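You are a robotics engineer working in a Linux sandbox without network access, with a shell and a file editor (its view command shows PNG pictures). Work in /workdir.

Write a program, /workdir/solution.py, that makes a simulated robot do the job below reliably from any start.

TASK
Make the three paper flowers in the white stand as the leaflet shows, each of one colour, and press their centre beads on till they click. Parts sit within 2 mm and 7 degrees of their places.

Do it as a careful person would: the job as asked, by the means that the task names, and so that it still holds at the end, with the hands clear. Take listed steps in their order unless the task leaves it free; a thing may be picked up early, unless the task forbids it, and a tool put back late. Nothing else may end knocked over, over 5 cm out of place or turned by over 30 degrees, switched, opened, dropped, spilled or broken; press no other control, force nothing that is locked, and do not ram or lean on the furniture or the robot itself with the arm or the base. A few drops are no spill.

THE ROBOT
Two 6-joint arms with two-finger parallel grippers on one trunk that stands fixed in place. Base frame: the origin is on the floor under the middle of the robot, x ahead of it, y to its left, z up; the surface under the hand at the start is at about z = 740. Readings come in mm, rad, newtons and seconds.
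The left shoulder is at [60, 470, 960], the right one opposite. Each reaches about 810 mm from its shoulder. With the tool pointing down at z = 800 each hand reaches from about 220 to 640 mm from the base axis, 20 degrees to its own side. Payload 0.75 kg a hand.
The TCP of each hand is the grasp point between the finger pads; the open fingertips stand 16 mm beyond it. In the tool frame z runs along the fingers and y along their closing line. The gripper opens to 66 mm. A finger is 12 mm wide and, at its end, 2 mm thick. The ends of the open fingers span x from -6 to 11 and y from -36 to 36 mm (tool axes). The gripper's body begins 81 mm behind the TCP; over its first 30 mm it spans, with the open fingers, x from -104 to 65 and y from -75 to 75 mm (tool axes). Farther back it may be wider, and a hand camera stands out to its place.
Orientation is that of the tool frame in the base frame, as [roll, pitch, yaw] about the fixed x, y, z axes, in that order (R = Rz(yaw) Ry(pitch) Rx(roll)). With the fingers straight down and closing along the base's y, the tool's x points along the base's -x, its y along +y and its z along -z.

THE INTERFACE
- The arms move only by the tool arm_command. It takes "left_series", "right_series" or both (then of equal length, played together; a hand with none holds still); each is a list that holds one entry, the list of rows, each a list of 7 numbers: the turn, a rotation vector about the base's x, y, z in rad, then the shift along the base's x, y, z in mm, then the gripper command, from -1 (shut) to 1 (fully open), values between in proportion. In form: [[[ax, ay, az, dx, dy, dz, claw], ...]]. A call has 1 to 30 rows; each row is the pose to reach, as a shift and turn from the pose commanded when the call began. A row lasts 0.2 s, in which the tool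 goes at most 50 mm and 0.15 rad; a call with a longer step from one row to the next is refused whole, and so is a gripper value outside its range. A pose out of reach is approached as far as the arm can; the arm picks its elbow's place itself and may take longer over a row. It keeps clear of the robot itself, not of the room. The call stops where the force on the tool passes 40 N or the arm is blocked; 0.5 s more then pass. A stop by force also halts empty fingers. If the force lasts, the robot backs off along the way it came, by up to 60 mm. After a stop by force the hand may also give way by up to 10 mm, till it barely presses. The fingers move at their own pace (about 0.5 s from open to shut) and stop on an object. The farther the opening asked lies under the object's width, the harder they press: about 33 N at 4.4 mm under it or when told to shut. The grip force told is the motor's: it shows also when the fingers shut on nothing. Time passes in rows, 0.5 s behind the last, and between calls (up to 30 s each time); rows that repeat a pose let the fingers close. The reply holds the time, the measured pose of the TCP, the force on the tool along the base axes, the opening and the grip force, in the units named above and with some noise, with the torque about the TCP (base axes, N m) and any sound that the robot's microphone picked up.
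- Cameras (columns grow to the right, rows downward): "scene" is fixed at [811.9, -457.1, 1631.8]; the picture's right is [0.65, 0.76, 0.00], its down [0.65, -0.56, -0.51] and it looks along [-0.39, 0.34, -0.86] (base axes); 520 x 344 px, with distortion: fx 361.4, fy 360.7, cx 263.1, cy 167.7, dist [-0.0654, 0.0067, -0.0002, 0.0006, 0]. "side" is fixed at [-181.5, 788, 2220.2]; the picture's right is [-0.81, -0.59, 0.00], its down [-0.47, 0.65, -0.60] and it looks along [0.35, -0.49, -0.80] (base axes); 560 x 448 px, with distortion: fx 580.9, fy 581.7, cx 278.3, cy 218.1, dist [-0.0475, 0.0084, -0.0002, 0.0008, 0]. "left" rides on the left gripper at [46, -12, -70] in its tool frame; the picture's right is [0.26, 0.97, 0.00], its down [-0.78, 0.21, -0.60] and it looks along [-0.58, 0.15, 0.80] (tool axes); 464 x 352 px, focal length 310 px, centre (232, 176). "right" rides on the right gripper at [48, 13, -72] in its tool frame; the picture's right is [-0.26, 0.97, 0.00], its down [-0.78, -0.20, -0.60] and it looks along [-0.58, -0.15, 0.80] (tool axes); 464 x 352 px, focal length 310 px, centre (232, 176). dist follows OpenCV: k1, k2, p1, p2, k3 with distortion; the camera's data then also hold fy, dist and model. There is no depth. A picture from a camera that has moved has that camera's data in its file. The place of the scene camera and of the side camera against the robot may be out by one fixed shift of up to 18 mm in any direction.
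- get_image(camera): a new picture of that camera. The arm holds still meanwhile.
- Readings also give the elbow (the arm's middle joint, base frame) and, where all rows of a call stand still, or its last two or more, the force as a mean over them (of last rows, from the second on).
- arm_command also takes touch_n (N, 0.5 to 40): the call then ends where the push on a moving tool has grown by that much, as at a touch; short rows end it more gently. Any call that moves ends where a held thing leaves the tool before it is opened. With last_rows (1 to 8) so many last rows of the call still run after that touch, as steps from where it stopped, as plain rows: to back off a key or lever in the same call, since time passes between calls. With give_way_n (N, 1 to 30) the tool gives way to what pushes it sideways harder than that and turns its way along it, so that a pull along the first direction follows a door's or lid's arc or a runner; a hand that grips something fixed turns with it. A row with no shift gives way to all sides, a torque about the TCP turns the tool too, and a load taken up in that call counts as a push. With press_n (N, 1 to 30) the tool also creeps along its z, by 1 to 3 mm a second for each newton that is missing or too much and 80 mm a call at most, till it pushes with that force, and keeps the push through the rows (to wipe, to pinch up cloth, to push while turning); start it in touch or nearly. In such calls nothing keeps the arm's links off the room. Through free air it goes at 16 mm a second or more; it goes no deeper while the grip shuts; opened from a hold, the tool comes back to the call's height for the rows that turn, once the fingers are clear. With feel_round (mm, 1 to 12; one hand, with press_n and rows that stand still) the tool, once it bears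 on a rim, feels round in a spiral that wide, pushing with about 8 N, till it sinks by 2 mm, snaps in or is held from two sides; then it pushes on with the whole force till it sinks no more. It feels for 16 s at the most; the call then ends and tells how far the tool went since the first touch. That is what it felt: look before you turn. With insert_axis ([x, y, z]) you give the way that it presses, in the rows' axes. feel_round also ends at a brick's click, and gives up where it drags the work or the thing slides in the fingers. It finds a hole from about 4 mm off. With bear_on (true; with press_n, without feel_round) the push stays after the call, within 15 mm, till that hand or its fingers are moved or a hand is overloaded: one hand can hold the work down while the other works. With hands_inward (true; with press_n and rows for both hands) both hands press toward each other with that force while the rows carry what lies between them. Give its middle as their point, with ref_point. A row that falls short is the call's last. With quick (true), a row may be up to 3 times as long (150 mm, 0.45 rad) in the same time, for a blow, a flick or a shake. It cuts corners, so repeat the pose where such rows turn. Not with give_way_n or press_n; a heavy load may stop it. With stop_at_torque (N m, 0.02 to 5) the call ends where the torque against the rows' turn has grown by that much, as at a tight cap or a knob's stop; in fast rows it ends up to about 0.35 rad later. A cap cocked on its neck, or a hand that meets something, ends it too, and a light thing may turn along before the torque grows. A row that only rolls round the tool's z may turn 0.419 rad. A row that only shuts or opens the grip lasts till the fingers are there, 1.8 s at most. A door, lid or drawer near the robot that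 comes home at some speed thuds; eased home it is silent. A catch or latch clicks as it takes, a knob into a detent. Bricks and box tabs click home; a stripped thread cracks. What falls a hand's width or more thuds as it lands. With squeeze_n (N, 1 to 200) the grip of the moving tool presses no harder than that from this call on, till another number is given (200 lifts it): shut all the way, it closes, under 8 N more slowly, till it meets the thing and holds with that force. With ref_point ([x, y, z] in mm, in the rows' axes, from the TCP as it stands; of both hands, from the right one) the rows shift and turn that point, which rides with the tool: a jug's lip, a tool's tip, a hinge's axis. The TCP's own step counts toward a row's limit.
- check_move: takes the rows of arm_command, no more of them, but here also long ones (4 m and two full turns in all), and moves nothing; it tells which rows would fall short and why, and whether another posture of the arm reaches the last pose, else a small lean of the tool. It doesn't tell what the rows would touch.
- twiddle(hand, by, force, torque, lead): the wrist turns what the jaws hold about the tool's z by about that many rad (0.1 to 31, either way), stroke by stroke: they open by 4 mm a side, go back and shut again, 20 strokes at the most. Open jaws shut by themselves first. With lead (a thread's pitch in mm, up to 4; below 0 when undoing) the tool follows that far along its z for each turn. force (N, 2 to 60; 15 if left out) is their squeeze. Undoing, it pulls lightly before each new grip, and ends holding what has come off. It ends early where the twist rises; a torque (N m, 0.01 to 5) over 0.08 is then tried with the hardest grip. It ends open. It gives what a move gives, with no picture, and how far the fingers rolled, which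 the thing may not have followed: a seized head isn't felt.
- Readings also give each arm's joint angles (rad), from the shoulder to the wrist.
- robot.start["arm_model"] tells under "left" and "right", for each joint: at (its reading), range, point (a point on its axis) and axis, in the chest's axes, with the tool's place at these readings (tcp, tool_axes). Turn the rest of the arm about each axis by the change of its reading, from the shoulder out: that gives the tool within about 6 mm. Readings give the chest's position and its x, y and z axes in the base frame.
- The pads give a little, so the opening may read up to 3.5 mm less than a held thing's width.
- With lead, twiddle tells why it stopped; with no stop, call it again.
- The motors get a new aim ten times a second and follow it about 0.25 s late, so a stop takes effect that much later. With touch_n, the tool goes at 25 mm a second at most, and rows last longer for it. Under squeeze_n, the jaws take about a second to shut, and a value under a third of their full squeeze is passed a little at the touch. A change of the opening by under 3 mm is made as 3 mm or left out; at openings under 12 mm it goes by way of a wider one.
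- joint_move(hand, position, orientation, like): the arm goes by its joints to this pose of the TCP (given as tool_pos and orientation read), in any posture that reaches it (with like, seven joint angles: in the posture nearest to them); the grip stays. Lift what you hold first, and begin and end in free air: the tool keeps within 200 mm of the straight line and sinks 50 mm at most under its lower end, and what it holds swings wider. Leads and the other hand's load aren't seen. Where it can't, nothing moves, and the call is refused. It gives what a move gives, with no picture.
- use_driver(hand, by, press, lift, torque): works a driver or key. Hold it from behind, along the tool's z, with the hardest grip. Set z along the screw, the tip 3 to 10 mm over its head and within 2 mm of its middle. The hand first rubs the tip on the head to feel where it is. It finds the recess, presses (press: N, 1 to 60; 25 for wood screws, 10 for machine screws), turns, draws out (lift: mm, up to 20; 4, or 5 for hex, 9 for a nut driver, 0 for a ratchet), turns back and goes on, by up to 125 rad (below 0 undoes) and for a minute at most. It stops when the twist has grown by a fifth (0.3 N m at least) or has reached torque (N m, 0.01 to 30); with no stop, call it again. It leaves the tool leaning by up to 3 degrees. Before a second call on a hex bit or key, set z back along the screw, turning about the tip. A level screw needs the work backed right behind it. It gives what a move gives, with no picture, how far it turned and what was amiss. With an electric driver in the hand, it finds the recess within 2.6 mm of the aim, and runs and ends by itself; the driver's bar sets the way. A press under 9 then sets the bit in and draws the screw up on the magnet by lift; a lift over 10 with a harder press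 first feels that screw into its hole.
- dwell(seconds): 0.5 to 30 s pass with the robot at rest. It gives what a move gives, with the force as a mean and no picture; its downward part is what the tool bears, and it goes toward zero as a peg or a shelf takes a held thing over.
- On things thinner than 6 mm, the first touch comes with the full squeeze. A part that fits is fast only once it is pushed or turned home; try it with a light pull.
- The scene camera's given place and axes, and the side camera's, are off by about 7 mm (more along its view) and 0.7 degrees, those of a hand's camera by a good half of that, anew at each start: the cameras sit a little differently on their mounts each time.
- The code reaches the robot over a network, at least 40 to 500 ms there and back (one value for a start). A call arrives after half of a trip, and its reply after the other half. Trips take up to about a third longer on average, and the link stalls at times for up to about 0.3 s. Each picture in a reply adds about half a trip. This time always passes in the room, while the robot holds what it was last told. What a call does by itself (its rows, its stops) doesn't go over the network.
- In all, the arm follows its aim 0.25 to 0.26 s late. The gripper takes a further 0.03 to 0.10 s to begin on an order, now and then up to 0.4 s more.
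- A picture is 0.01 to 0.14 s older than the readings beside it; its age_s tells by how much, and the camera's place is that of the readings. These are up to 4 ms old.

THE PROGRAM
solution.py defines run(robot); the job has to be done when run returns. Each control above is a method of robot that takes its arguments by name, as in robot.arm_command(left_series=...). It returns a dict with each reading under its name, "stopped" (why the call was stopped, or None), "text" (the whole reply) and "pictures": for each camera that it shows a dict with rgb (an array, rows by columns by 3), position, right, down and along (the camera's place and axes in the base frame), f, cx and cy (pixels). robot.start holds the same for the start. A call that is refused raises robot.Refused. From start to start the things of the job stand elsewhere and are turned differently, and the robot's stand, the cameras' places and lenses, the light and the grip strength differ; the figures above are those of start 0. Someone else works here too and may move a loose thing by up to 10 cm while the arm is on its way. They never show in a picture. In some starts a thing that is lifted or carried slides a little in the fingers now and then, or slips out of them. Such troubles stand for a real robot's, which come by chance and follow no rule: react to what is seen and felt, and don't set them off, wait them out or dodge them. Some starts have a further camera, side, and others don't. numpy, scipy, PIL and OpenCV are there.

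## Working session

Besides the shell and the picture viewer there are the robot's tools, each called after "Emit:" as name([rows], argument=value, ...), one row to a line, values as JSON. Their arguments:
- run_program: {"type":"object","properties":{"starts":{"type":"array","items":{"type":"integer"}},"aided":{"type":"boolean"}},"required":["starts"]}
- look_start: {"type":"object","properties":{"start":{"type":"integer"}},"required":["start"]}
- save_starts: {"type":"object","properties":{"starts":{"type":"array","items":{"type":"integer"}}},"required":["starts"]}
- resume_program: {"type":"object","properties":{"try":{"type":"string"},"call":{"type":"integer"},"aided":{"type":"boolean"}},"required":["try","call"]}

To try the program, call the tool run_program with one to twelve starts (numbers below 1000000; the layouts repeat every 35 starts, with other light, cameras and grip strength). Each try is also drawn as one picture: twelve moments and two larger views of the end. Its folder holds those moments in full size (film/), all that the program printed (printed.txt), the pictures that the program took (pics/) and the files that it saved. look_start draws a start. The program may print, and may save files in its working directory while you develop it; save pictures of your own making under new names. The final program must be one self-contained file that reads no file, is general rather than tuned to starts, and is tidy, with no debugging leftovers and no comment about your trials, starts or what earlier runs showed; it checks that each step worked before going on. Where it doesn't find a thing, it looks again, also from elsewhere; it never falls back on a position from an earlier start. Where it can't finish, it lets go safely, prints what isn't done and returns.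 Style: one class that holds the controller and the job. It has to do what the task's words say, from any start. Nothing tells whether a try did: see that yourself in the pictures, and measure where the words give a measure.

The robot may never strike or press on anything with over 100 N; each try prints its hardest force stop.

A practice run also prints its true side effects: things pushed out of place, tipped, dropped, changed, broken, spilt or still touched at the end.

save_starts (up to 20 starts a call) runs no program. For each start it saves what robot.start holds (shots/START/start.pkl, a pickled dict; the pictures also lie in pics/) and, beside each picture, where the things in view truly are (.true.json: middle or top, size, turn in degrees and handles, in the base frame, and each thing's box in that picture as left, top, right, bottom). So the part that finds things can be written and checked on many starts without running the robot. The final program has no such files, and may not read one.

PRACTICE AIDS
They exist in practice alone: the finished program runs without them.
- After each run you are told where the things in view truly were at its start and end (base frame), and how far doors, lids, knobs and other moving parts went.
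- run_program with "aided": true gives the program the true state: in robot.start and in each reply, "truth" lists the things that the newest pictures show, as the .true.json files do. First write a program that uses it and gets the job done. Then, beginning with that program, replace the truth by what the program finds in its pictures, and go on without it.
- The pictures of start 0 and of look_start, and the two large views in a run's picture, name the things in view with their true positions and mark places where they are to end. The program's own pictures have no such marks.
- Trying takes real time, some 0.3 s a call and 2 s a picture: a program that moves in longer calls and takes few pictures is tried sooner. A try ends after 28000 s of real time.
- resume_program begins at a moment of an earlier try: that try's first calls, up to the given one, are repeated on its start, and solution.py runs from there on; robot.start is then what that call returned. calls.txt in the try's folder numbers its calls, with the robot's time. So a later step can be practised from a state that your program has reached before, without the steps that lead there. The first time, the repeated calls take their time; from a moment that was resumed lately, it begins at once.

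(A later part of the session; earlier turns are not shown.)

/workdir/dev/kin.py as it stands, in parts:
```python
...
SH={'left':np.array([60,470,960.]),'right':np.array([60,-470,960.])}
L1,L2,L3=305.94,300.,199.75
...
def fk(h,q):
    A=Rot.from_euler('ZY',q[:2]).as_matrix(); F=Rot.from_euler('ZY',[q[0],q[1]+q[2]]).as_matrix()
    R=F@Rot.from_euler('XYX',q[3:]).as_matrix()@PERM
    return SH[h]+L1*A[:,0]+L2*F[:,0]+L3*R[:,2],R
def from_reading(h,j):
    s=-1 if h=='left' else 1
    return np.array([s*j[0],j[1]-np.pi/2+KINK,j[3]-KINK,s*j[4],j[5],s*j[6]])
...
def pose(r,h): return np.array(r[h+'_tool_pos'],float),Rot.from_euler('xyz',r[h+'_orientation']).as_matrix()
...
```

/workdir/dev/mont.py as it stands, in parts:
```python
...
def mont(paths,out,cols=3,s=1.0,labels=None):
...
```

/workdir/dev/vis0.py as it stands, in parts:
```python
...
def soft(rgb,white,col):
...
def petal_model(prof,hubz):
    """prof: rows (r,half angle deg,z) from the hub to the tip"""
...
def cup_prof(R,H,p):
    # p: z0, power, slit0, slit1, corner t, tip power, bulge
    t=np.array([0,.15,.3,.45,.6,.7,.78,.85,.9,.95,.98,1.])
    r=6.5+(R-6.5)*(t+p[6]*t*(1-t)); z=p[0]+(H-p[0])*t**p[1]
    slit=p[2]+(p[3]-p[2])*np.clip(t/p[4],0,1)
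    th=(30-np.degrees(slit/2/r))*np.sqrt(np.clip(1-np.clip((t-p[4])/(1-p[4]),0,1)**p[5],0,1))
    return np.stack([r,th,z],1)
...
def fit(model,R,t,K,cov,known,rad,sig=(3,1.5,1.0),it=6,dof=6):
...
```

```bash
cd /workdir; cat dev/vis0.py dev/e4.py dev/mont.py dev/plot.py
```

```text
HUE={'purple':66,'pink':24,'yellow':-78,'green':-130}
def soft(rgb,white,col):
    g=rgb.astype(np.float32)/white
    gs=cv2.GaussianBlur(g,(0,0),0.8)+0.015
    a=np.log(gs[...,0]/gs[...,1]); b=np.log(gs[...,2]/gs[...,1])
    u=np.radians(HUE[col]); s=a*np.cos(u)+b*np.sin(u); t=-a*np.sin(u)+b*np.cos(u)
    m=(s>(0.27 if col in('yellow','green') else 0.17))&(np.abs(t)<0.06+0.22*s)&(gs.max(2)>0.16)
    w={'purple':(0,-1,1),'pink':(1,-1,0),'yellow':(0,1,-1),'green':(-.5,1,-.5)}[col]
    lin=g@np.array(w,np.float32)
    core=cv2.erode(m.astype(np.uint8),np.ones((5,5),np.uint8)).astype(np.float32)+0.02*m
    ref=cv2.GaussianBlur(lin*core,(0,0),2.5)/(cv2.GaussianBlur(core,(0,0),2.5)+1e-9)
    near=cv2.dilate(m.astype(np.uint8),np.ones((5,5),np.uint8))>0
    cov=np.where(near,np.clip(lin/np.maximum(ref,0.03),0,1),0).astype(np.float32)
    cov=np.clip((cov-0.1)/0.8,0,1)
    dark=cv2.morphologyEx(((gs.max(2)<0.25)&~m).astype(np.uint8),cv2.MORPH_OPEN,np.ones((7,7),np.uint8))
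    known=cv2.dilate(dark,np.ones((5,5),np.uint8))==0
    return m,cov,known
def petal_model(prof,hubz):
    """prof: rows (r,half angle deg,z) from the hub to the tip"""
    prof=np.asarray(prof,float); polys=[]
    for k in range(6):
        th=np.radians(prof[:,1]); r=prof[:,0]; z=prof[:,2]
        def P(f): return np.stack([r*np.cos(f*th+k*np.pi/3),r*np.sin(f*th+k*np.pi/3),z],1)
        rows=[P(f) for f in (-1,-.5,0,.5,1)]
        polys.append(np.stack(rows,1))
    return np.array(polys),hubz
CIRC=np.stack([np.cos(np.arange(24)*np.pi/12),np.sin(np.arange(24)*np.pi/12),np.zeros(24)],1)
def render(model,R,t,K,box,ss=3,sigma=1.0):
    G,hz=model; x0,y0,x1,y1=box
    def pr(P):
        C=P@R.T+t; uv=C[...,:2]/C[...,2:]*K[0]+K[1:]
        return np.round((((uv-(x0,y0))+0.5)*ss-0.5)*16).astype(np.int32)
    im=np.zeros(((y1-y0)*ss,(x1-x0)*ss),np.uint8); U=pr(G)
    for g in U:
        for i in range(len(g)-1): cv2.fillPoly(im,[np.concatenate([g[i],g[i+1][::-1]])],255,8,4)
        cv2.fillPoly(im,[np.concatenate([g[:,0],g[::-1,-1]])],255,8,4)
    cv2.fillConvexPoly(im,cv2.convexHull(pr(np.concatenate([CIRC*7,CIRC*7+[0,0,hz]]))),255,8,4)
    a=np.zeros_like(im); b=np.zeros_like(im)
    cv2.fillConvexPoly(a,pr(CIRC*2.95),255,8,4); cv2.fillConvexPoly(b,pr(CIRC*2.95+[0,0,hz]),255,8,4)
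    im[(a&b)>0]=0
    return cv2.GaussianBlur(cv2.resize(im,(x1-x0,y1-y0),interpolation=cv2.INTER_AREA).astype(np.float32)/255,(0,0),sigma)
def cup_prof(R,H,p):
    # p: z0, power, slit0, slit1, corner t, tip power, bulge
    t=np.array([0,.15,.3,.45,.6,.7,.78,.85,.9,.95,.98,1.])
    r=6.5+(R-6.5)*(t+p[6]*t*(1-t)); z=p[0]+(H-p[0])*t**p[1]
    slit=p[2]+(p[3]-p[2])*np.clip(t/p[4],0,1)
    th=(30-np.degrees(slit/2/r))*np.sqrt(np.clip(1-np.clip((t-p[4])/(1-p[4]),0,1)**p[5],0,1))
    return np.stack([r,th,z],1)
def collar_prof(p):
    t=np.array([0,.1,.2,.35,.5,.65,.78,.87,.94,.98,1.]); r=6.5+20.5*t
    w=p[2]*np.clip(np.sin(np.pi*(p[3]+(1-p[3])*t)),0,1)**p[4]
    return np.stack([np.hypot(r,w),np.degrees(np.arctan2(w,r)),p[0]+(p[1]-p[0])*t**p[5]],1)
def fit(model,R,t,K,cov,known,rad,sig=(3,1.5,1.0),it=6,dof=6):
    c=t[:2]/t[2]*K[0]+K[1:]; r=rad/t[2]*K[0]*1.35+8
    box=[int(max(0,c[0]-r)),int(max(0,c[1]-r)),int(min(464,c[0]+r)),int(min(352,c[1]+r))]
    if box[2]-box[0]<12 or box[3]-box[1]<12: return R,t,9,0
    sl=np.s_[box[1]:box[3],box[0]:box[2]]; w=known[sl].astype(np.float32)
    for s in sig:
        e=np.sqrt(max(s*s-1,0.01)); obs=cv2.GaussianBlur(cov[sl]*w,(0,0),e)/(cv2.GaussianBlur(w,(0,0),e)+1e-6)
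        for i in range(it):
            f0=render(model,R,t,K,box,sigma=s); J=[]
            st=[t[2]/K[0]*.7]*2+[t[2]*t[2]/K[0]/rad*.7]+[.7*t[2]/K[0]/rad*2]*3
            def ap(d): return Rot.from_rotvec(d[3:]).as_matrix()@R,t+[d[0],d[1],0]+d[2]*t/t[2]
            for k in range(dof):
                d=np.zeros(6); d[k]=st[k]; J.append(((render(model,*ap(d),K,box,sigma=s)-render(model,*ap(-d),K,box,sigma=s))*w).ravel()/2)
            J=np.array(J).T; res=((obs-f0)*w).ravel(); ww=1/(1+(res/0.35)**2)
            d=np.zeros(6); d[:dof]=np.linalg.solve(J.T@(J*ww[:,None])+0.01*np.eye(dof),J.T@(res*ww))
            R,t=ap(d*st)
            if np.abs(d).max()<0.15: break
    f0=render(model,R,t,K,box,sigma=s)
    return R,t,np.abs((obs-f0)*w).sum()/max((f0*w).sum(),1),box
def run(robot):
    b=B(robot); h='left'
    b.go('right',[330,-400,1050],tool(0,0))
    b.sync(h,[440,120,900],tool(-25,-33)); b.dwell(h,20)
    p,R=b.aim[h]
    for i in list(range(30))+list(range(30,-1,-1)): b.play(h,[ik(h,p,Rot.from_rotvec([0,0.001*i,0]).as_matrix()@R)],'rot')
    for i in list(range(20))+list(range(20,-1,-1)): b.play(h,[ik(h,p+[0,0,-0.5*i],R)],'tra')
    rng=np.random.default_rng(1)
    n=0
    while n<26:
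        t=np.array([rng.uniform(400,560),rng.uniform(150,330),754]); az=np.degrees(np.arctan2(t[1]-470,t[0]-60))
        if n<18: R=tool(az+rng.choice([-1,1])*rng.uniform(15,60),-rng.uniform(20,45))
        else: R=tool(az+rng.uniform(-70,70),rng.uniform(0,20))
        c,A=CAM[h]; p=t-R@A[:,2]*rng.uniform(230,300)-R@c
        q=ik(h,p,R)
        if q[2]<0.5 or abs(q[5])>2.9 or q[4]<0.35 or q[4]>2.1 or abs(q[3])>1.4 or p[2]<860: continue
        b.goq(h,q,'far',hold=3); b.pic(h,'far'); n+=1
    R=tool(-10,-30); c,A=CAM[h]; p=np.array([471,254,754])-R@A[:,2]*135-R@c
    b.go(h,p+[0,0,100],R); b.go(h,p+[0,0,10],R,hold=4); b.pic(h,'near')
    for d in ([8,0,10],[-8,0,10],[0,0,10],[0,8,10],[0,-8,10],[0,0,10],[0,0,35],[0,0,10],[20,0,10],[0,0,10],[0,-20,10],[0,0,10],[0,0,0]):
        b.go(h,p+d,R,hold=4); b.pic(h,'near')
    b.go(h,p+[0,0,100],R)
    b.save()
import cv2,numpy as np,sys
def mont(paths,out,cols=3,s=1.0,labels=None):
    ims=[]
    for i,p in enumerate(paths):
        im=cv2.imread(p) if isinstance(p,str) else p
        im=cv2.resize(im,None,fx=s,fy=s,interpolation=cv2.INTER_CUBIC if s>1 else cv2.INTER_AREA)
        if labels: cv2.putText(im,str(labels[i]),(5,18),cv2.FONT_HERSHEY_SIMPLEX,0.6,(0,0,255),2)
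        ims.append(im)
    h=max(i.shape[0] for i in ims); w=max(i.shape[1] for i in ims)
    rows=(len(ims)+cols-1)//cols
    M=np.zeros((rows*h,cols*w,3),np.uint8)
    for k,im in enumerate(ims): M[(k//cols)*h:(k//cols)*h+im.shape[0],(k%cols)*w:(k%cols)*w+im.shape[1]]=im
    cv2.imwrite(out,M)
import numpy as np,cv2
def plot(series,w=420,h=260,title='',xr=None,yr=None):
    im=np.full((h,w,3),255,np.uint8)
    X=np.concatenate([np.asarray(s[0],float) for s in series]);Y=np.concatenate([np.asarray(s[1],float) for s in series])
    x0,x1=xr or (X.min(),X.max()+1e-9); y0,y1=yr or (Y.min(),Y.max()+1e-9)
    f=lambda x,y:(int(50+(x-x0)/(x1-x0)*(w-60)),int(h-20-(y-y0)/(y1-y0)*(h-45)))
    for t in np.linspace(0,1,5):
        y=y0+t*(y1-y0); cv2.line(im,f(x0,y),f(x1,y),(225,225,225)); cv2.putText(im,'%.3g'%y,(0,f(x0,y)[1]+4),0,0.38,(0,0,0))
        x=x0+t*(x1-x0); cv2.line(im,f(x,y0),f(x,y1),(225,225,225)); cv2.putText(im,'%.3g'%x,(f(x,y0)[0]-18,h-4),0,0.38,(0,0,0))
    cols=[(200,0,0),(0,0,220),(0,150,0),(0,150,200),(150,0,150),(100,100,100)]
    for k,s in enumerate(series):
        P=[f(x,y) for x,y in zip(s[0],s[1])]
        for p in P: cv2.circle(im,p,2,cols[k%6],-1)
        if len(s)<3:
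            for a,b in zip(P,P[1:]): cv2.line(im,a,b,cols[k%6],1,cv2.LINE_AA)
    cv2.putText(im,title,(55,14),0,0.45,(0,0,0)); return im
```

View /workdir/start0/pics/000_scene.png

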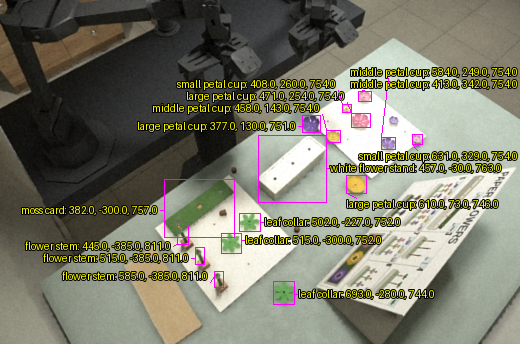

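```bash
cd /workdir; ls view | head -80; ls runs/010_start0 runs/010_start0/pics | head -30; cat shots/0/pics/000_scene.true.json | head -c 1500; cat dev/sum.py
```

```text
a.png
b.png
left.png
m1.png
m2.png
m3.png
right.png
scene.png
side.png
runs/010_start0:
calls.txt
film
film.png
log.pkl
pics
printed.txt
solution.py

runs/010_start0/pics:
000_left.json
000_left.png
000_right.json
000_right.png
000_scene.json
000_scene.png
000_side.json
000_side.png
130_left.json
130_left.png
132_left.json
132_left.png
134_left.json
134_left.png
138_left.json
138_left.png
140_left.json
140_left.png
143_left.json
143_left.png
{"time_s": 0.0, "things": [{"name": "white flower stand", "centre": [457.0, -30.0, 763.0], "size": [210.0, 68.0, 47.0], "yaw": -87.0, "tilt": 0, "foot_top_z": [740.0, 787.0], "box": [258, 135, 326, 202]}, {"name": "moss card", "centre": [382.0, -300.0, 757.0], "size": [196.0, 54.0, 3.0], "yaw": -90.0, "tilt": 0, "foot_top_z": [756.0, 759.0], "box": [164, 179, 234, 237]}, {"name": "flower stem", "centre": [585.0, -385.0, 811.0], "size": [14.0, 14.0, 126.0], "yaw": -90.0, "tilt": 0, "foot_top_z": [748.0, 874.0], "box": [214, 271, 223, 287]}, {"name": "leaf collar", "centre": [693.0, -280.0, 744.0], "size": [54.0, 47.0, 8.0], "yaw": -164.0, "tilt": 0, "foot_top_z": [740.0, 748.0], "box": [273, 281, 294, 304]}, {"name": "large petal cup", "centre": [471.0, 254.0, 754.0], "size": [56.0, 52.0, 13.0], "yaw": 89.0, "tilt": 0, "foot_top_z": [748.0, 761.0], "box": [351, 113, 370, 127]}, {"name": "middle petal cup", "centre": [413.0, 342.0, 754.0], "size": [43.0, 40.0, 13.0], "yaw": -77.0, "tilt": 0, "foot_top_z": [748.0, 761.0], "box": [358, 91, 371, 101]}, {"name": "small petal cup", "centre": [631.0, 329.0, 754.0], "size": [31.0, 29.0, 12.0], "yaw": 91.0, "tilt": 0, "foot_top_z":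 [748.0, 760.0], "box": [412, 134, 422, 144]}, {"name": "flower stem", "centre": [515.0, -385.0, 811.0], "size": [14.0, 14.0, 126.0], "yaw": -90.0, "tilt": 0, "foot_top_z": [748.0, 874.0], "box": [195, 247, 204, 264]}, {"name": "leaf collar", "centre": [515.0, -300.0, 752.0], "size": [54.0, 47.0, 8.0], "yaw":import json,glob
for s in range(35):
    T={}
    for f in sorted(glob.glob(f'shots/{s}/pics/*.true.json')):
        for t in json.load(open(f))['things']:
            T[(t['name'],tuple(t['centre']))]=t
    print('== start',s, len(glob.glob(f'shots/{s}/pics/*.true.json')))
    by={}
    for (n,c),t in sorted(T.items()):
        by.setdefault(n,[]).append(f"({c[0]:.0f},{c[1]:.0f},{c[2]:.0f} y{t['yaw']:.0f}"+(f" T{t['tilt']}" if t['tilt'] else '')+(f" h{t['size'][2]:.0f}" if 'stem' in n else '')+")")
    for n,v in by.items(): print('  ',n,' '.join(v))
```

```bash
cd /workdir; python3 - <<'E'
import sys; sys.path.insert(0,'dev')
from mont import mont
import glob
P=sorted(glob.glob('runs/007_start0/pics/*.png')); print(len(P),[p.split('/')[-1] for p in P])
mont(P[4:16],'view/a.png',4,0.9,[p.split('/')[-1] for p in P[4:16]])
mont(P[16:28],'view/b.png',4,0.9,[p.split('/')[-1] for p in P[16:28]])
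P=sorted(glob.glob('runs/010_start0/pics/*left.png'))
mont(P[1:41:2],'view/m1.png',5,0.7,[p.split('/')[-1] for p in P[1:41:2]])
E
```

```text
16 ['000_left.png', '000_right.png', '000_scene.png', '000_side.png', '005_right.png', '010_right.png', '013_right.png', '017_right.png', '020_right.png', '025_right.png', '029_right.png', '034_left.png', '038_left.png', '041_left.png', '045_left.png', '049_left.png']Traceback (most recent call last):
  File "<stdin>", line 6, in <module>
  File "/workdir/dev/mont.py", line 9, in mont
    h=max(i.shape[0] for i in ims); w=max(i.shape[1] for i in ims)
ValueError: max() iterable argument is empty
```

View /workdir/view/a.png

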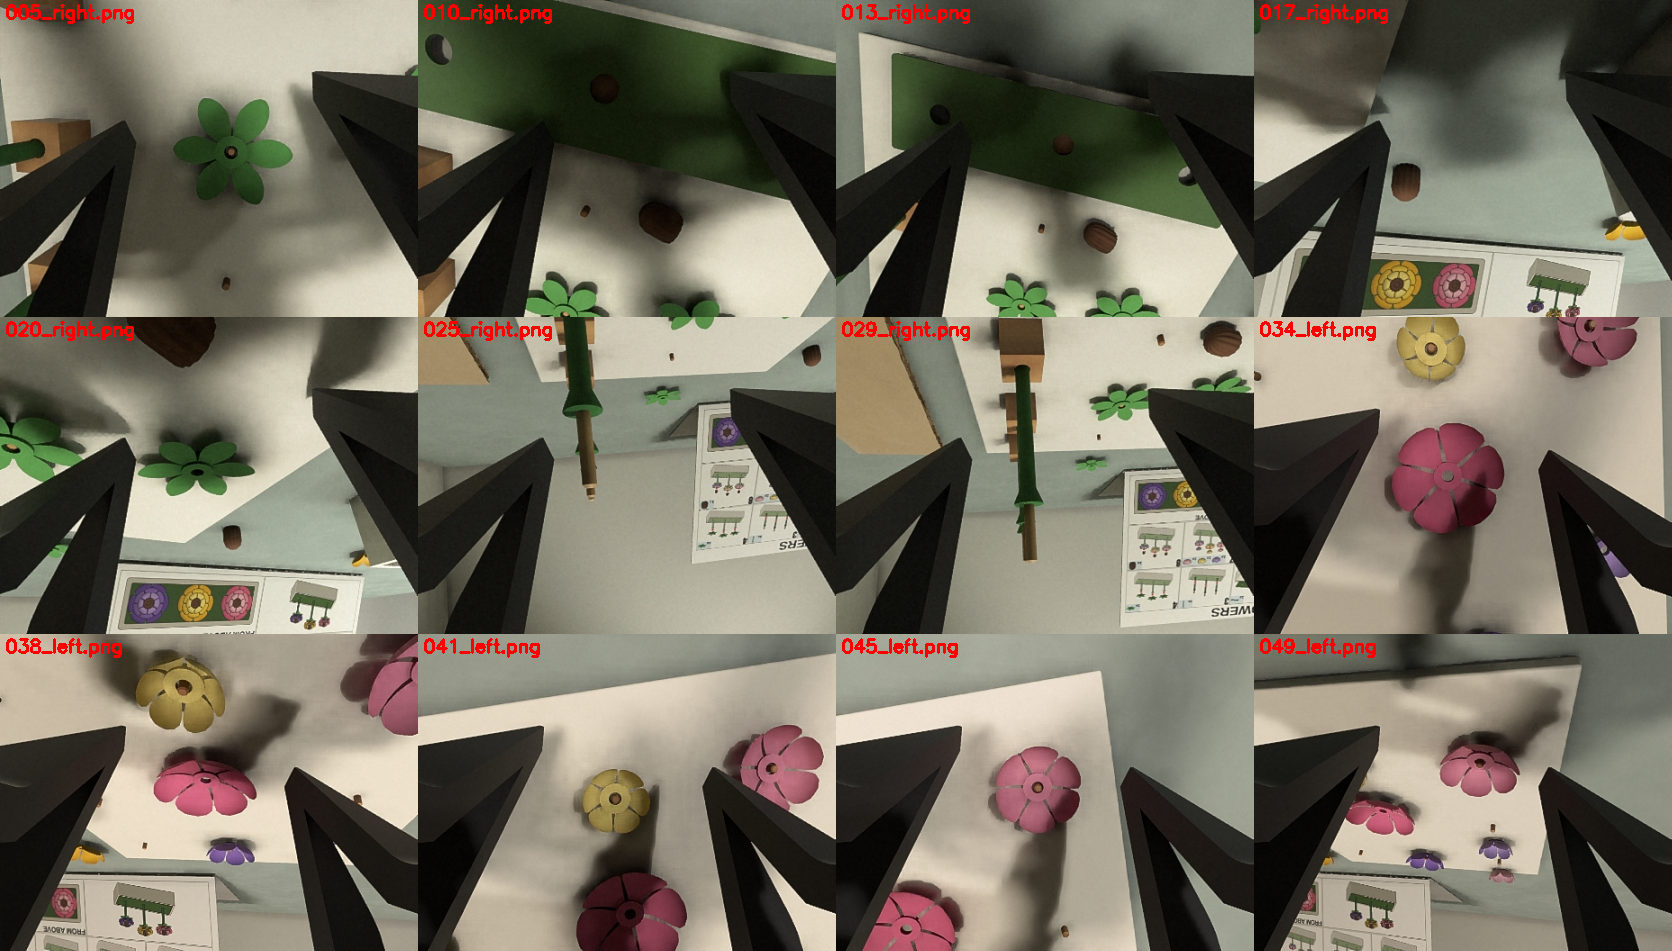

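View /workdir/view/b.png

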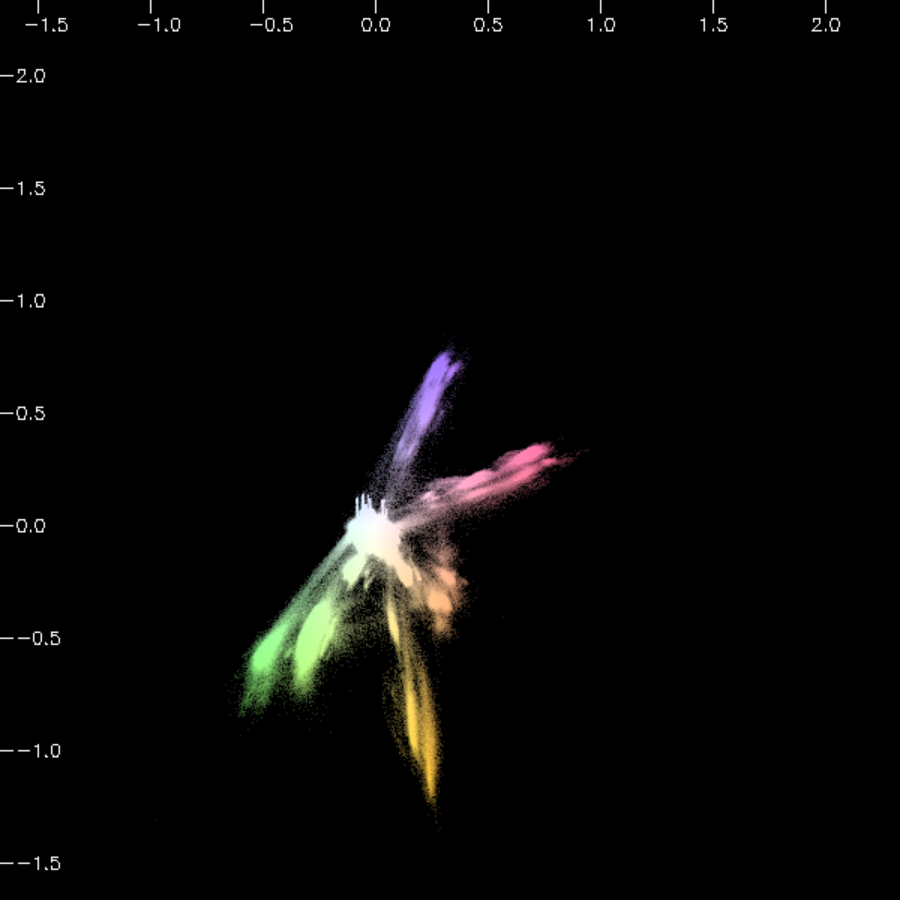

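View /workdir/view/m1.png

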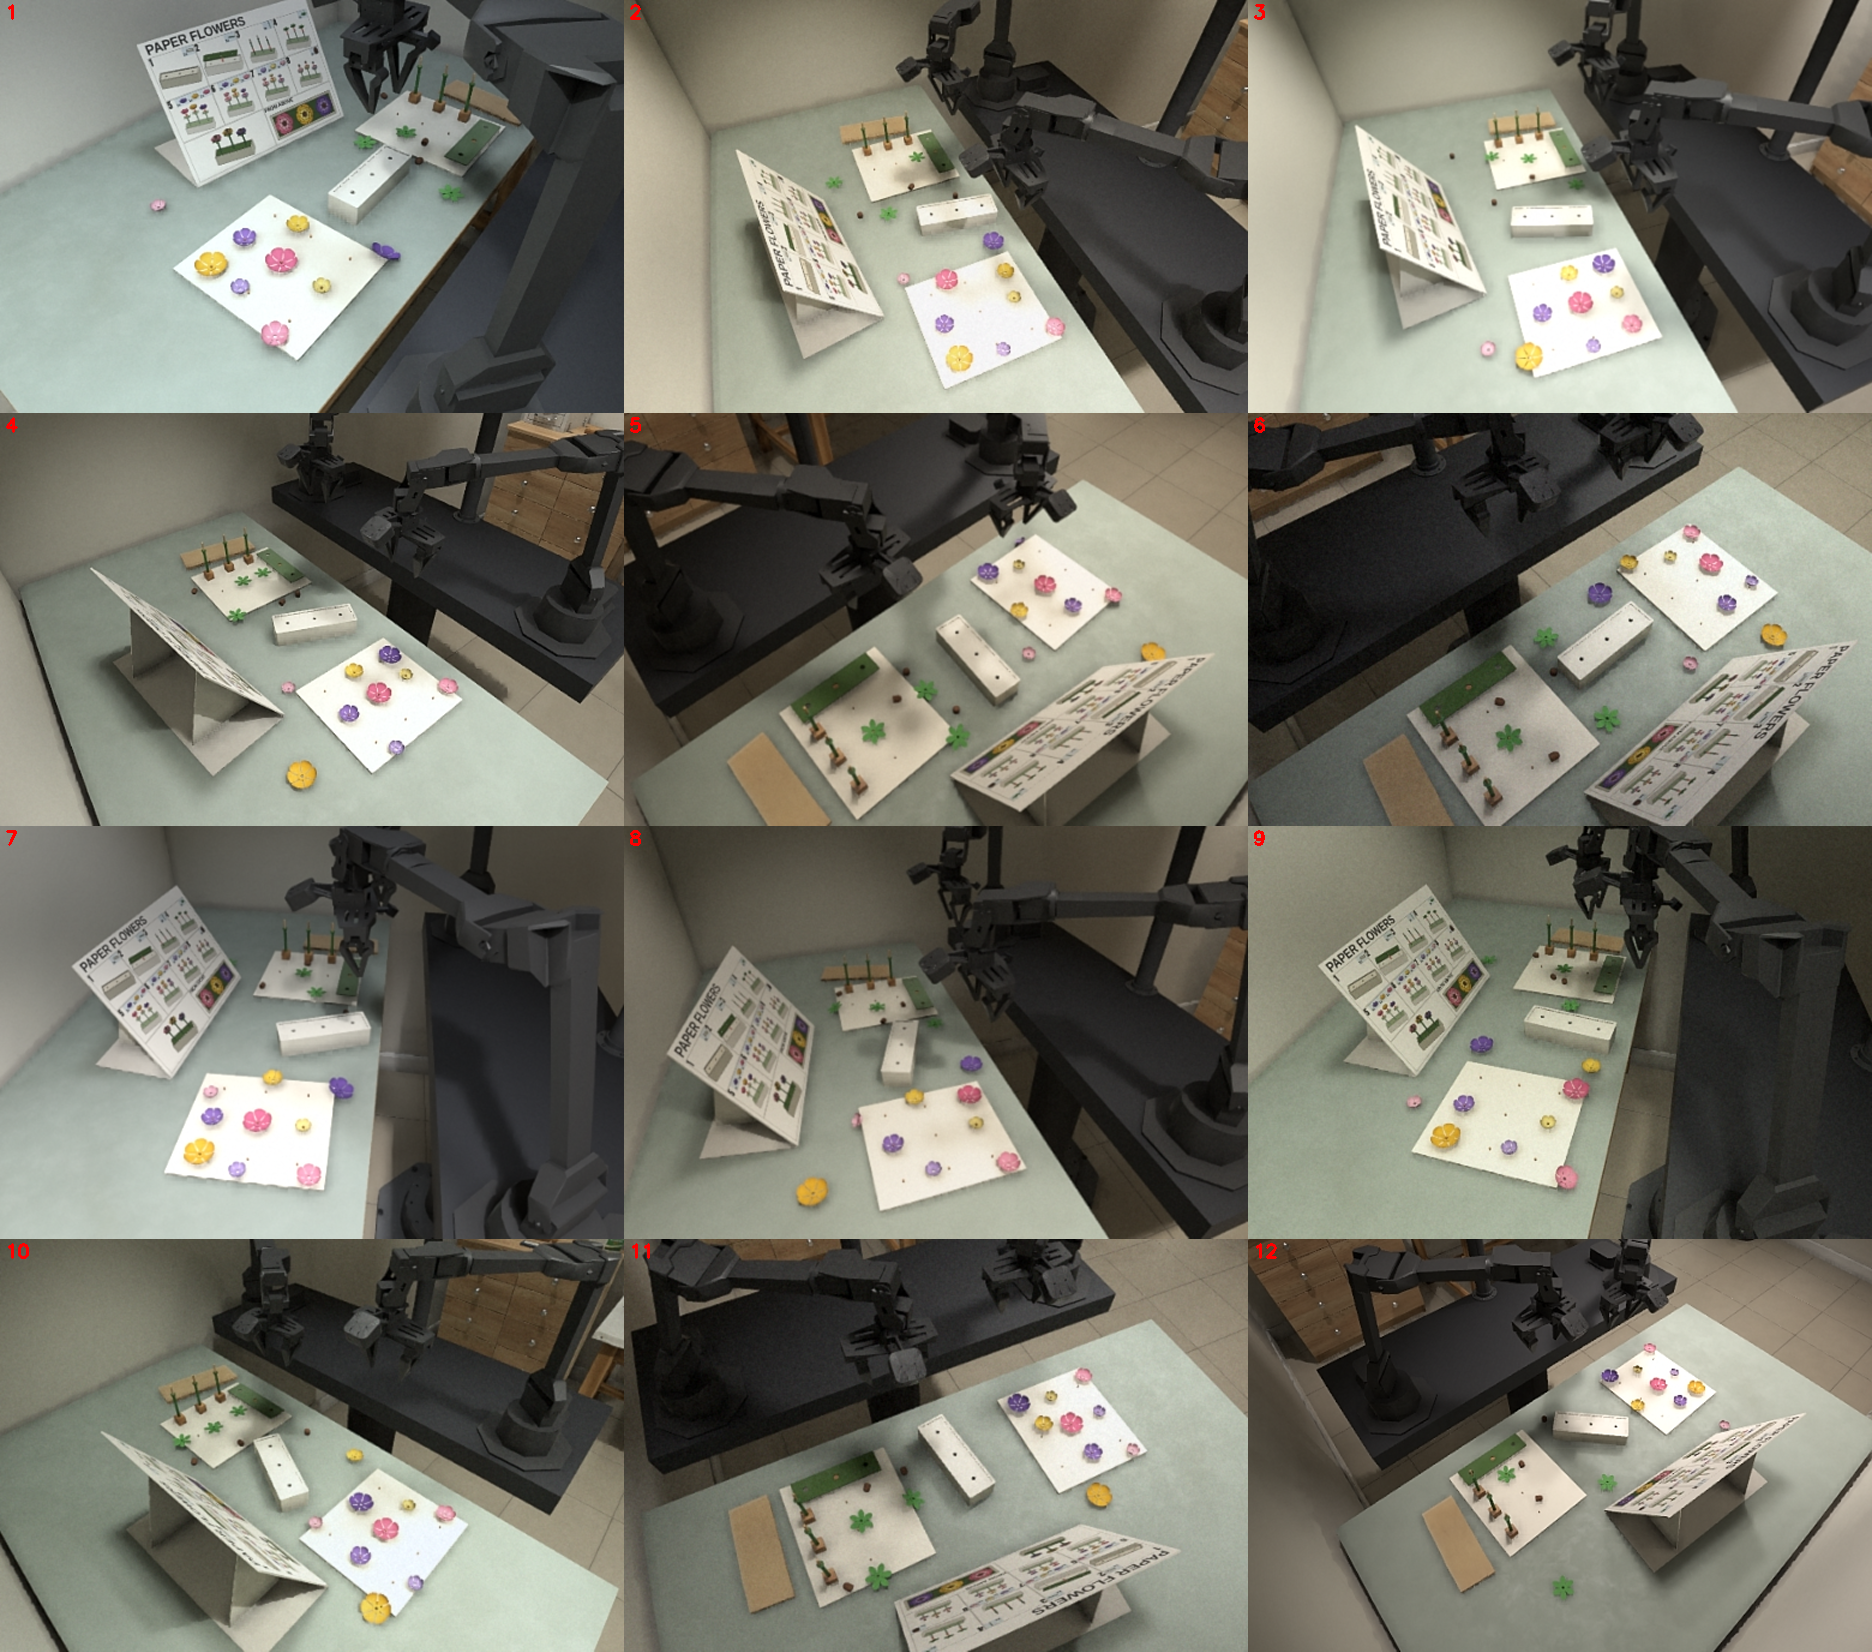

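```bash
cd /workdir; cat > dev/cal1.py <<'E'
exec(open('dev/kin.py').read()); exec(open('dev/vis0.py').read())
import sys
PR={'L':(28,13,[2.08,2.04,1.99,0.5,0.48,4.07,0.6,4.95]),'M':(21.5,13,[1.77,2.01,1.11,0.28,0.51,3.47,0.55,5.22]),'S':(15.5,12,[2.45,2.34,1.01,0.26,0.58,3.51,0.47,5.71])}
MOD={k:petal_model(cup_prof(v[0],v[1],v[2]),v[2][7]) for k,v in PR.items()}
T=[('pink','L',(471,254,748),89),('yellow','L',(610,73,740),174),('pink','M',(413,342,748),-77),('yellow','M',(458,143,748),-44),('purple','M',(584,249,748),-55),('yellow','S',(408,260,748),-49),('pink','S',(631,329,748),91)]
def white(rgb):
    g=cv2.blur(rgb.astype(np.float32),(5,5)).reshape(-1,3); s=g.min(1); k=(s>np.percentile(s,90))&(g.max(1)<250)
    if k.sum()<100: k=s>np.percentile(s,90)
    return np.median(g[k],0)
out={}
for st in (0,35,70):
    L=pickle.load(open(f'runs/010_start{st}/log.pkl','rb')); obs=[]
    for i,(tag,h,qa,r) in enumerate(L):
        if not tag.startswith('pic'): continue
        P=r['pictures'][h]; C=np.array(P['position']); A=np.array([P['right'],P['down'],P['along']]).T
        K=np.array([P['f'],P['cx']-.5,P['cy']-.5]); rgb=P['rgb']; w=white(rgb); S={c:soft(rgb,w,c) for c in('pink','yellow','purple')}
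        o=[]
        for j,(col,sz,p,yaw) in enumerate(T):
            t=A.T@(np.array(p)-C); uv=t[:2]/t[2]*K[0]+K[1:]
            if t[2]<50: continue
            m,cov,known=S[col]; n,lab,stt,cen=cv2.connectedComponentsWithStats(cv2.morphologyEx(m.astype(np.uint8),cv2.MORPH_CLOSE,np.ones((3,3))))
            rp=PR[sz][0]*K[0]/t[2]; best=None
            for k in range(1,n):
                if 0.5<stt[k,4]/(np.pi*rp*rp*0.8)<1.5 and np.linalg.norm(cen[k]-uv)<45 and stt[k,0]>1 and stt[k,1]>1 and stt[k,0]+stt[k,2]<462 and stt[k,1]+stt[k,3]<350: best=k
            if best is None: continue
            R=A.T@Rot.from_euler('z',yaw,degrees=True).as_matrix(); t2=t+R[:,2]*6; t=np.array([*((cen[best]-K[1:])/K[0]*t2[2]),t2[2]])-R[:,2]*6
            R,t,e,box=fit(MOD[sz],R,t,K,cov,known,PR[sz][0],sig=(2,1.0),it=4)
            if e<0.16: o.append((j,t,R,e))
        obs.append(dict(tag=tag,qa=qa,q=from_reading(h,r[h+'_joint angles']),C=C,A=A,K=K,o=o,pose=pose(r,h),prev=L[i-2][2] if not L[i-2][0].startswith('pic') else L[i-3][2]))
        print(st,tag,[(a[0],round(a[3],2)) for a in o],K,flush=True)
    out[st]=obs
pickle.dump((T,out),open('dev/cal1.pkl','wb'))
E
time python3 dev/cal1.py | awk 'NR%6==0'
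```

```text
0 pic far [(2, np.float32(0.04)), (5, np.float32(0.05))] [310.3 231.5 175.5]
0 pic far [(0, np.float32(0.04)), (2, np.float32(0.04)), (5, np.float32(0.06))] [310.3 231.5 175.5]
0 pic far [(0, np.float32(0.04)), (2, np.float32(0.06)), (3, np.float32(0.05)), (4, np.float32(0.12))] [310.3 231.5 175.5]
0 pic far [(0, np.float32(0.12)), (2, np.float32(0.05)), (4, np.float32(0.08)), (5, np.float32(0.08)), (6, np.float32(0.1))] [310.3 231.5 175.5]
0 pic near [(0, np.float32(0.03)), (5, np.float32(0.07))] [310.3 231.5 175.5]
0 pic near [(0, np.float32(0.03))] [310.3 231.5 175.5]
35 pic far [(0, np.float32(0.07)), (2, np.float32(0.05)), (3, np.float32(0.06)), (4, np.float32(0.04)), (5, np.float32(0.06))] [310.3 231.5 175.5]
35 pic far [(0, np.float32(0.04)), (2, np.float32(0.04)), (5, np.float32(0.06))] [310.3 231.5 175.5]
35 pic far [(0, np.float32(0.05)), (1, np.float32(0.12)), (2, np.float32(0.1)), (3, np.float32(0.05)), (4, np.float32(0.04)), (5, np.float32(0.05))] [310.3 231.5 175.5]
35 pic far [(0, np.float32(0.07)), (1, np.float32(0.08)), (2, np.float32(0.09)), (3, np.float32(0.05)), (4, np.float32(0.07)), (5, np.float32(0.05)), (6, np.float32(0.06))] [310.3 231.5 175.5]
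35 pic far [(0, np.float32(0.04)), (1, np.float32(0.04)), (3, np.float32(0.05)), (4, np.float32(0.06)), (5, np.float32(0.05))] [310.3 231.5 175.5]
35 pic near [(0, np.float32(0.03)), (5, np.float32(0.1))] [310.3 231.5 175.5]
35 pic near [(0, np.float32(0.03)), (5, np.float32(0.11))] [310.3 231.5 175.5]
70 pic far [(0, np.float32(0.03)), (3, np.float32(0.04)), (5, np.float32(0.09))] [310.3 231.5 175.5]
70 pic far [(0, np.float32(0.03)), (2, np.float32(0.05)), (3, np.float32(0.06)), (4, np.float32(0.04)), (5, np.float32(0.04))] [310.3 231.5 175.5]
70 pic far [(0, np.float32(0.04)), (3, np.float32(0.04)), (5, np.float32(0.09))] [310.3 231.5 175.5]
70 pic far [(0, np.float32(0.04)), (1, np.float32(0.05)), (3, np.float32(0.05)), (5, np.float32(0.04))] [310.3 231.5 175.5]
70 pic near [(0, np.float32(0.05)), (5, np.float32(0.06))] [310.3 231.5 175.5]
70 pic near [(0, np.float32(0.03)), (2, np.float32(0.14)), (5, np.float32(0.07))] [310.3 231.5 175.5]
70 pic near [(0, np.float32(0.04))] [310.3 231.5 175.5]
real	0m49.969s
user	0m48.232s
sys	0m0.558s
```

```bash
cd /workdir; cat > dev/cal2.py <<'E'
exec(open('dev/kin.py').read())
from scipy.optimize import least_squares
T,out=pickle.load(open('dev/cal1.pkl','rb')); h='left'
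def frames(q):
    R0=Rot.from_euler('Z',q[0]).as_matrix(); A=Rot.from_euler('ZY',q[:2]).as_matrix(); F=Rot.from_euler('ZY',[q[0],q[1]+q[2]]).as_matrix()
    G=F@Rot.from_euler('X',q[3]).as_matrix(); H=G@Rot.from_euler('Y',q[4]).as_matrix()
    E=SH[h]+L1*A[:,0]; W=E+L2*F[:,0]
    return [SH[h],SH[h],E,W,W,W],[R0[:,2],R0[:,1],R0[:,1],F[:,0],G[:,1],H[:,0]],E,W,H
def grav(q):
    O,Ax,E,W,H=frames(q); p,R=fk(h,q)
    ms=[(0.8,(SH[h]+E)/2,1),(0.75,(E+W)/2,2),(0.85,W+H[:,0]*90,5)]
    return np.array([sum(m*9.8e-3*np.dot(np.cross(c-O[j],[0,0,-1]),Ax[j]) for m,c,l in ms if l>=j or l==5) for j in range(6)])
for st,obs in out.items():
    for o in obs:
        p,R=o['pose']; o['cm']=R.T@(o['C']-p); o['Am']=R.T@o['A']; o['g']=grav(o['q'])
    print('start',st,'cam in tool',obs[0]['cm'],np.std([o['cm'] for o in obs],0))
    def res(x,use,full=False):
        x=x*use; out=[]
        for o in obs:
            e=o['q']-o['qa']; 
            dq=x[:6]+x[12:18]*o['g']+x[18:24]*np.tanh(o['g']/0.05)+x[24:30]*np.sign(o['qa']-o['prev'])
            p,R=fk(h,o['q']+dq*1e-3); C=p+R@(o['cm']+x[6:9]); A=R@Rot.from_rotvec(x[9:12]*1e-3).as_matrix()@o['Am']
            for j,t,Rc,er in o['o']:
                P=np.array(T[j][2])+x[34+3*j:37+3*j]; c=A.T@(P-C-x[30:33])
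                out.append([*((c[:2]/c[2]*(1+x[33]*1e-3)-t[:2]/t[2])*t[2]),0.1*(c[2]/(1+x[33]*1e-3)-t[2])])
        out=np.array(out)
        if full: return out
        return np.concatenate([out.ravel(),x[:6]/60,x[6:9]/6,x[9:12]/30,x[12:30]/30,x[30:33]/6,[x[33]/20],x[34:]/0.5])
    for name,idx in [('none',[]),('mount',range(6,12)),('joint',range(6)),('joint+mount',range(12)),('+flex',range(18)),('+flex+gsign',range(24)),('+flex+dir',[*range(18),*range(24,30)]),('+all',range(34))]:
        use=np.zeros(55); use[list(idx)]=1; use[34:]=1
        s=least_squares(res,np.zeros(55),args=(use,),loss='soft_l1',max_nfev=8); r=res(s.x,use,True); x=s.x*use
        print(name,'rms',np.sqrt((r**2).mean(0))*[1,1,10]); 
        if idx and name not in('mount','joint'): print('   off',x[:6],'mount',x[6:12],'\n   flex',x[12:18],'gs',x[18:24],'dir',x[24:30],'base',x[30:34])
E
time python3 dev/cal2.py
```

```text
start 0 cam in tool [ 45.55 -11.68 -69.82] [0.65 0.49 0.24]
none rms [ 4.51  5.36 16.52]
mount rms [2.85 3.36 5.71]
joint rms [ 2.31  3.14 15.88]
joint+mount rms [1.34 0.66 4.09]
   off [ -4.35 -11.35  -2.03  17.74  35.41   4.82] mount [ 9.34 -2.76 -6.27 -0.35  1.28  4.72] 
   flex [ 0. -0.  0.  0.  0.  0.] gs [-0.  0. -0.  0. -0.  0.] dir [-0. -0. -0.  0.  0. -0.] base [ 0.  0.  0. -0.]
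+flex rms [1.29 0.79 4.22]
   off [ 0.47 -3.18 -2.27 12.8  21.49  4.48] mount [ 9.22 -2.77 -2.33 -0.71 -0.74  4.46] 
   flex [ 0.   -2.41  2.81 -0.95  4.39  0.  ] gs [-0. -0. -0. -0. -0. -0.] dir [ 0.  0.  0.  0.  0. -0.] base [ 0.  0.  0. -0.]
+flex+gsign rms [1.32 0.88 4.26]
   off [-0.61 -2.75 -0.69 13.93 27.36  5.61] mount [ 9.   -2.53 -2.76 -0.13  0.82  5.57] 
   flex [ 0.   -1.7   1.14  0.    2.85 -0.  ] gs [-0.   -2.74 -0.69  2.43  0.62  0.  ] dir [-0. -0. -0. -0. -0. -0.] base [ 0.  0. -0. -0.]
+flex+dir rms [1.3  1.23 4.83]
   off [-0.58 -2.04 -2.74 14.37 25.71  4.76] mount [ 9.7  -2.55 -3.51 -0.69 -1.19  4.72] 
   flex [ 0.   -1.21  0.97  1.19  4.26 -0.  ] gs [ 0. -0.  0.  0.  0.  0.] dir [-0.05  0.77  0.83  1.66 -0.06 -0.37] base [-0.  0. -0.  0.]
+all rms [1.12 0.37 5.  ]
   off [-8.15  4.47  0.94 15.96 33.96  4.92] mount [ 8.19 -1.94 -6.68  1.81  2.29  4.8 ] 
   flex [-0.   -0.59 -0.46  2.92  8.43 -0.  ] gs [ 0.    4.39  0.92  1.75 -0.79 -0.  ] dir [ 0.19  0.13  0.13  0.03 -0.23  0.29] base [ 8.21 -0.54  4.96 -4.96]
start 35 cam in tool [ 48.24 -12.01 -71.56] [0.68 0.48 0.28]
none rms [4.53 4.61 9.55]
mount rms [3.2  3.77 9.3 ]
joint rms [1.66 1.01 8.87]
joint+mount rms [1.18 0.98 8.72]
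   off [ 3.07 -6.49  0.89 12.84 26.33  1.54] mount [ 2.06  3.69  3.11  0.67 -2.5   1.33] 
   flex [ 0. -0.  0.  0. -0. -0.] gs [ 0.  0. -0.  0.  0. -0.] dir [-0.  0.  0. -0. -0. -0.] base [ 0. -0.  0. -0.]
+flex rms [1.15 0.62 8.23]
   off [ 1.87  8.83 -4.92 15.84 35.88  0.72] mount [ 1.04  3.26  1.12 -0.78  0.17  0.63] 
   flex [ 0.   -1.69 -1.18 -3.11 -3.9   0.  ] gs [-0.  0.  0.  0. -0. -0.] dir [-0.  0. -0. -0. -0.  0.] base [ 0.  0.  0. -0.]
+flex+gsign rms [1.23 0.75 8.32]
   off [ 2.4  13.78 -8.27 15.1  35.2  -0.22] mount [ 1.61  2.59 -0.88 -2.27 -2.44  0.74] 
   flex [ -0.    -2.69   0.18 -24.96  -7.16   0.  ] gs [ 0.   10.48 -6.25  1.4  -0.14 -0.  ] dir [-0. -0. -0.  0. -0.  0.] base [ 0. -0. -0. -0.]
+flex+dir rms [1.43 0.95 8.23]
   off [  4.77  20.52 -10.07  14.22  32.66   0.75] mount [-0.04  3.4   2.2   0.69 -0.53  0.56] 
   flex [ -0.    -4.59   1.65 -10.58 -13.29   0.  ] gs [-0.  0. -0.  0.  0.  0.] dir [ 0.92  2.19  0.21  1.26 -0.44  0.79] base [-0. -0. -0.  0.]
+all rms [1.28 0.61 9.27]
   off [-6.49  5.6  -1.47 17.36 37.27  0.43] mount [ 0.55  2.72  0.04 -2.33  3.75  0.31] 
   flex [ 0.    0.09  0.56  5.91  3.17 -0.  ] gs [-0.    5.51 -1.44  1.41 -0.7  -0.  ] dir [ 0.21  0.18  0.87 -0.77  0.53  0.38] base [ 8.44 -0.9   7.17 -1.67]
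start 70 cam in tool [ 47.56 -11.83 -72.04] [0.68 0.49 0.24]
none rms [3.94 4.14 5.7 ]
mount rms [2.75 3.05 6.06]
joint rms [1.22 1.37 4.97]
joint+mount rms [0.78 0.91 4.99]
   off [ 1.24 -6.75  0.   13.67 26.69  3.8 ] mount [ 0.97  0.22  4.33  0.35 -3.22  3.78] 
   flex [-0. -0.  0.  0. -0. -0.] gs [-0. -0.  0. -0. -0. -0.] dir [ 0. -0. -0.  0. -0.  0.] base [-0.  0. -0. -0.]
+flex rms [0.72 1.11 4.43]
   off [ 0.1   7.37 -3.04 16.98 39.17  5.27] mount [ 0.52  0.46  2.34 -1.83 -1.5   5.12] 
   flex [ 0.   -1.3  -3.51  0.2   6.1   0.  ] gs [-0.  0. -0. -0.  0.  0.] dir [ 0. -0. -0.  0.  0.  0.] base [-0. -0. -0.  0.]
+flex+gsign rms [0.64 0.8  4.59]
   off [-0.09  6.2  -3.35 16.34 37.89  5.2 ] mount [ 0.38  0.36  1.86 -2.46 -0.77  5.07] 
   flex [ 0.   -1.83 -2.03 -2.35  5.08 -0.  ] gs [ 0.    6.12 -3.28 -0.98 -1.62  0.  ] dir [ 0.  0. -0. -0. -0. -0.] base [ 0. -0. -0.  0.]
+flex+dir rms [0.67 1.06 5.33]
   off [ 0.15 -1.87 -4.02 15.03 28.32  4.76] mount [ 0.83 -0.08  4.71 -2.77 -1.75  4.75] 
   flex [-0.   -0.44  0.1  -0.2   4.55 -0.  ] gs [-0. -0. -0. -0. -0.  0.] dir [-0.3   0.01  0.39  0.52 -0.44  0.37] base [-0. -0.  0.  0.]
+all rms [0.75 0.77 6.48]
   off [-7.77  4.18 -1.29 18.21 39.4   5.67] mount [ 0.76  0.36 -0.18 -2.4   0.26  5.6 ] 
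   flex [-0.    1.46 -1.26  4.    5.24 -0.  ] gs [ 0.    4.12 -1.27  2.12 -0.8   0.  ] dir [-0.83 -0.37  0.89 -1.5   0.61  1.03] base [ 9.69 -1.27  5.38 -1.02]
real	0m57.582s
user	1m10.969s
sys	0m0.162s
```

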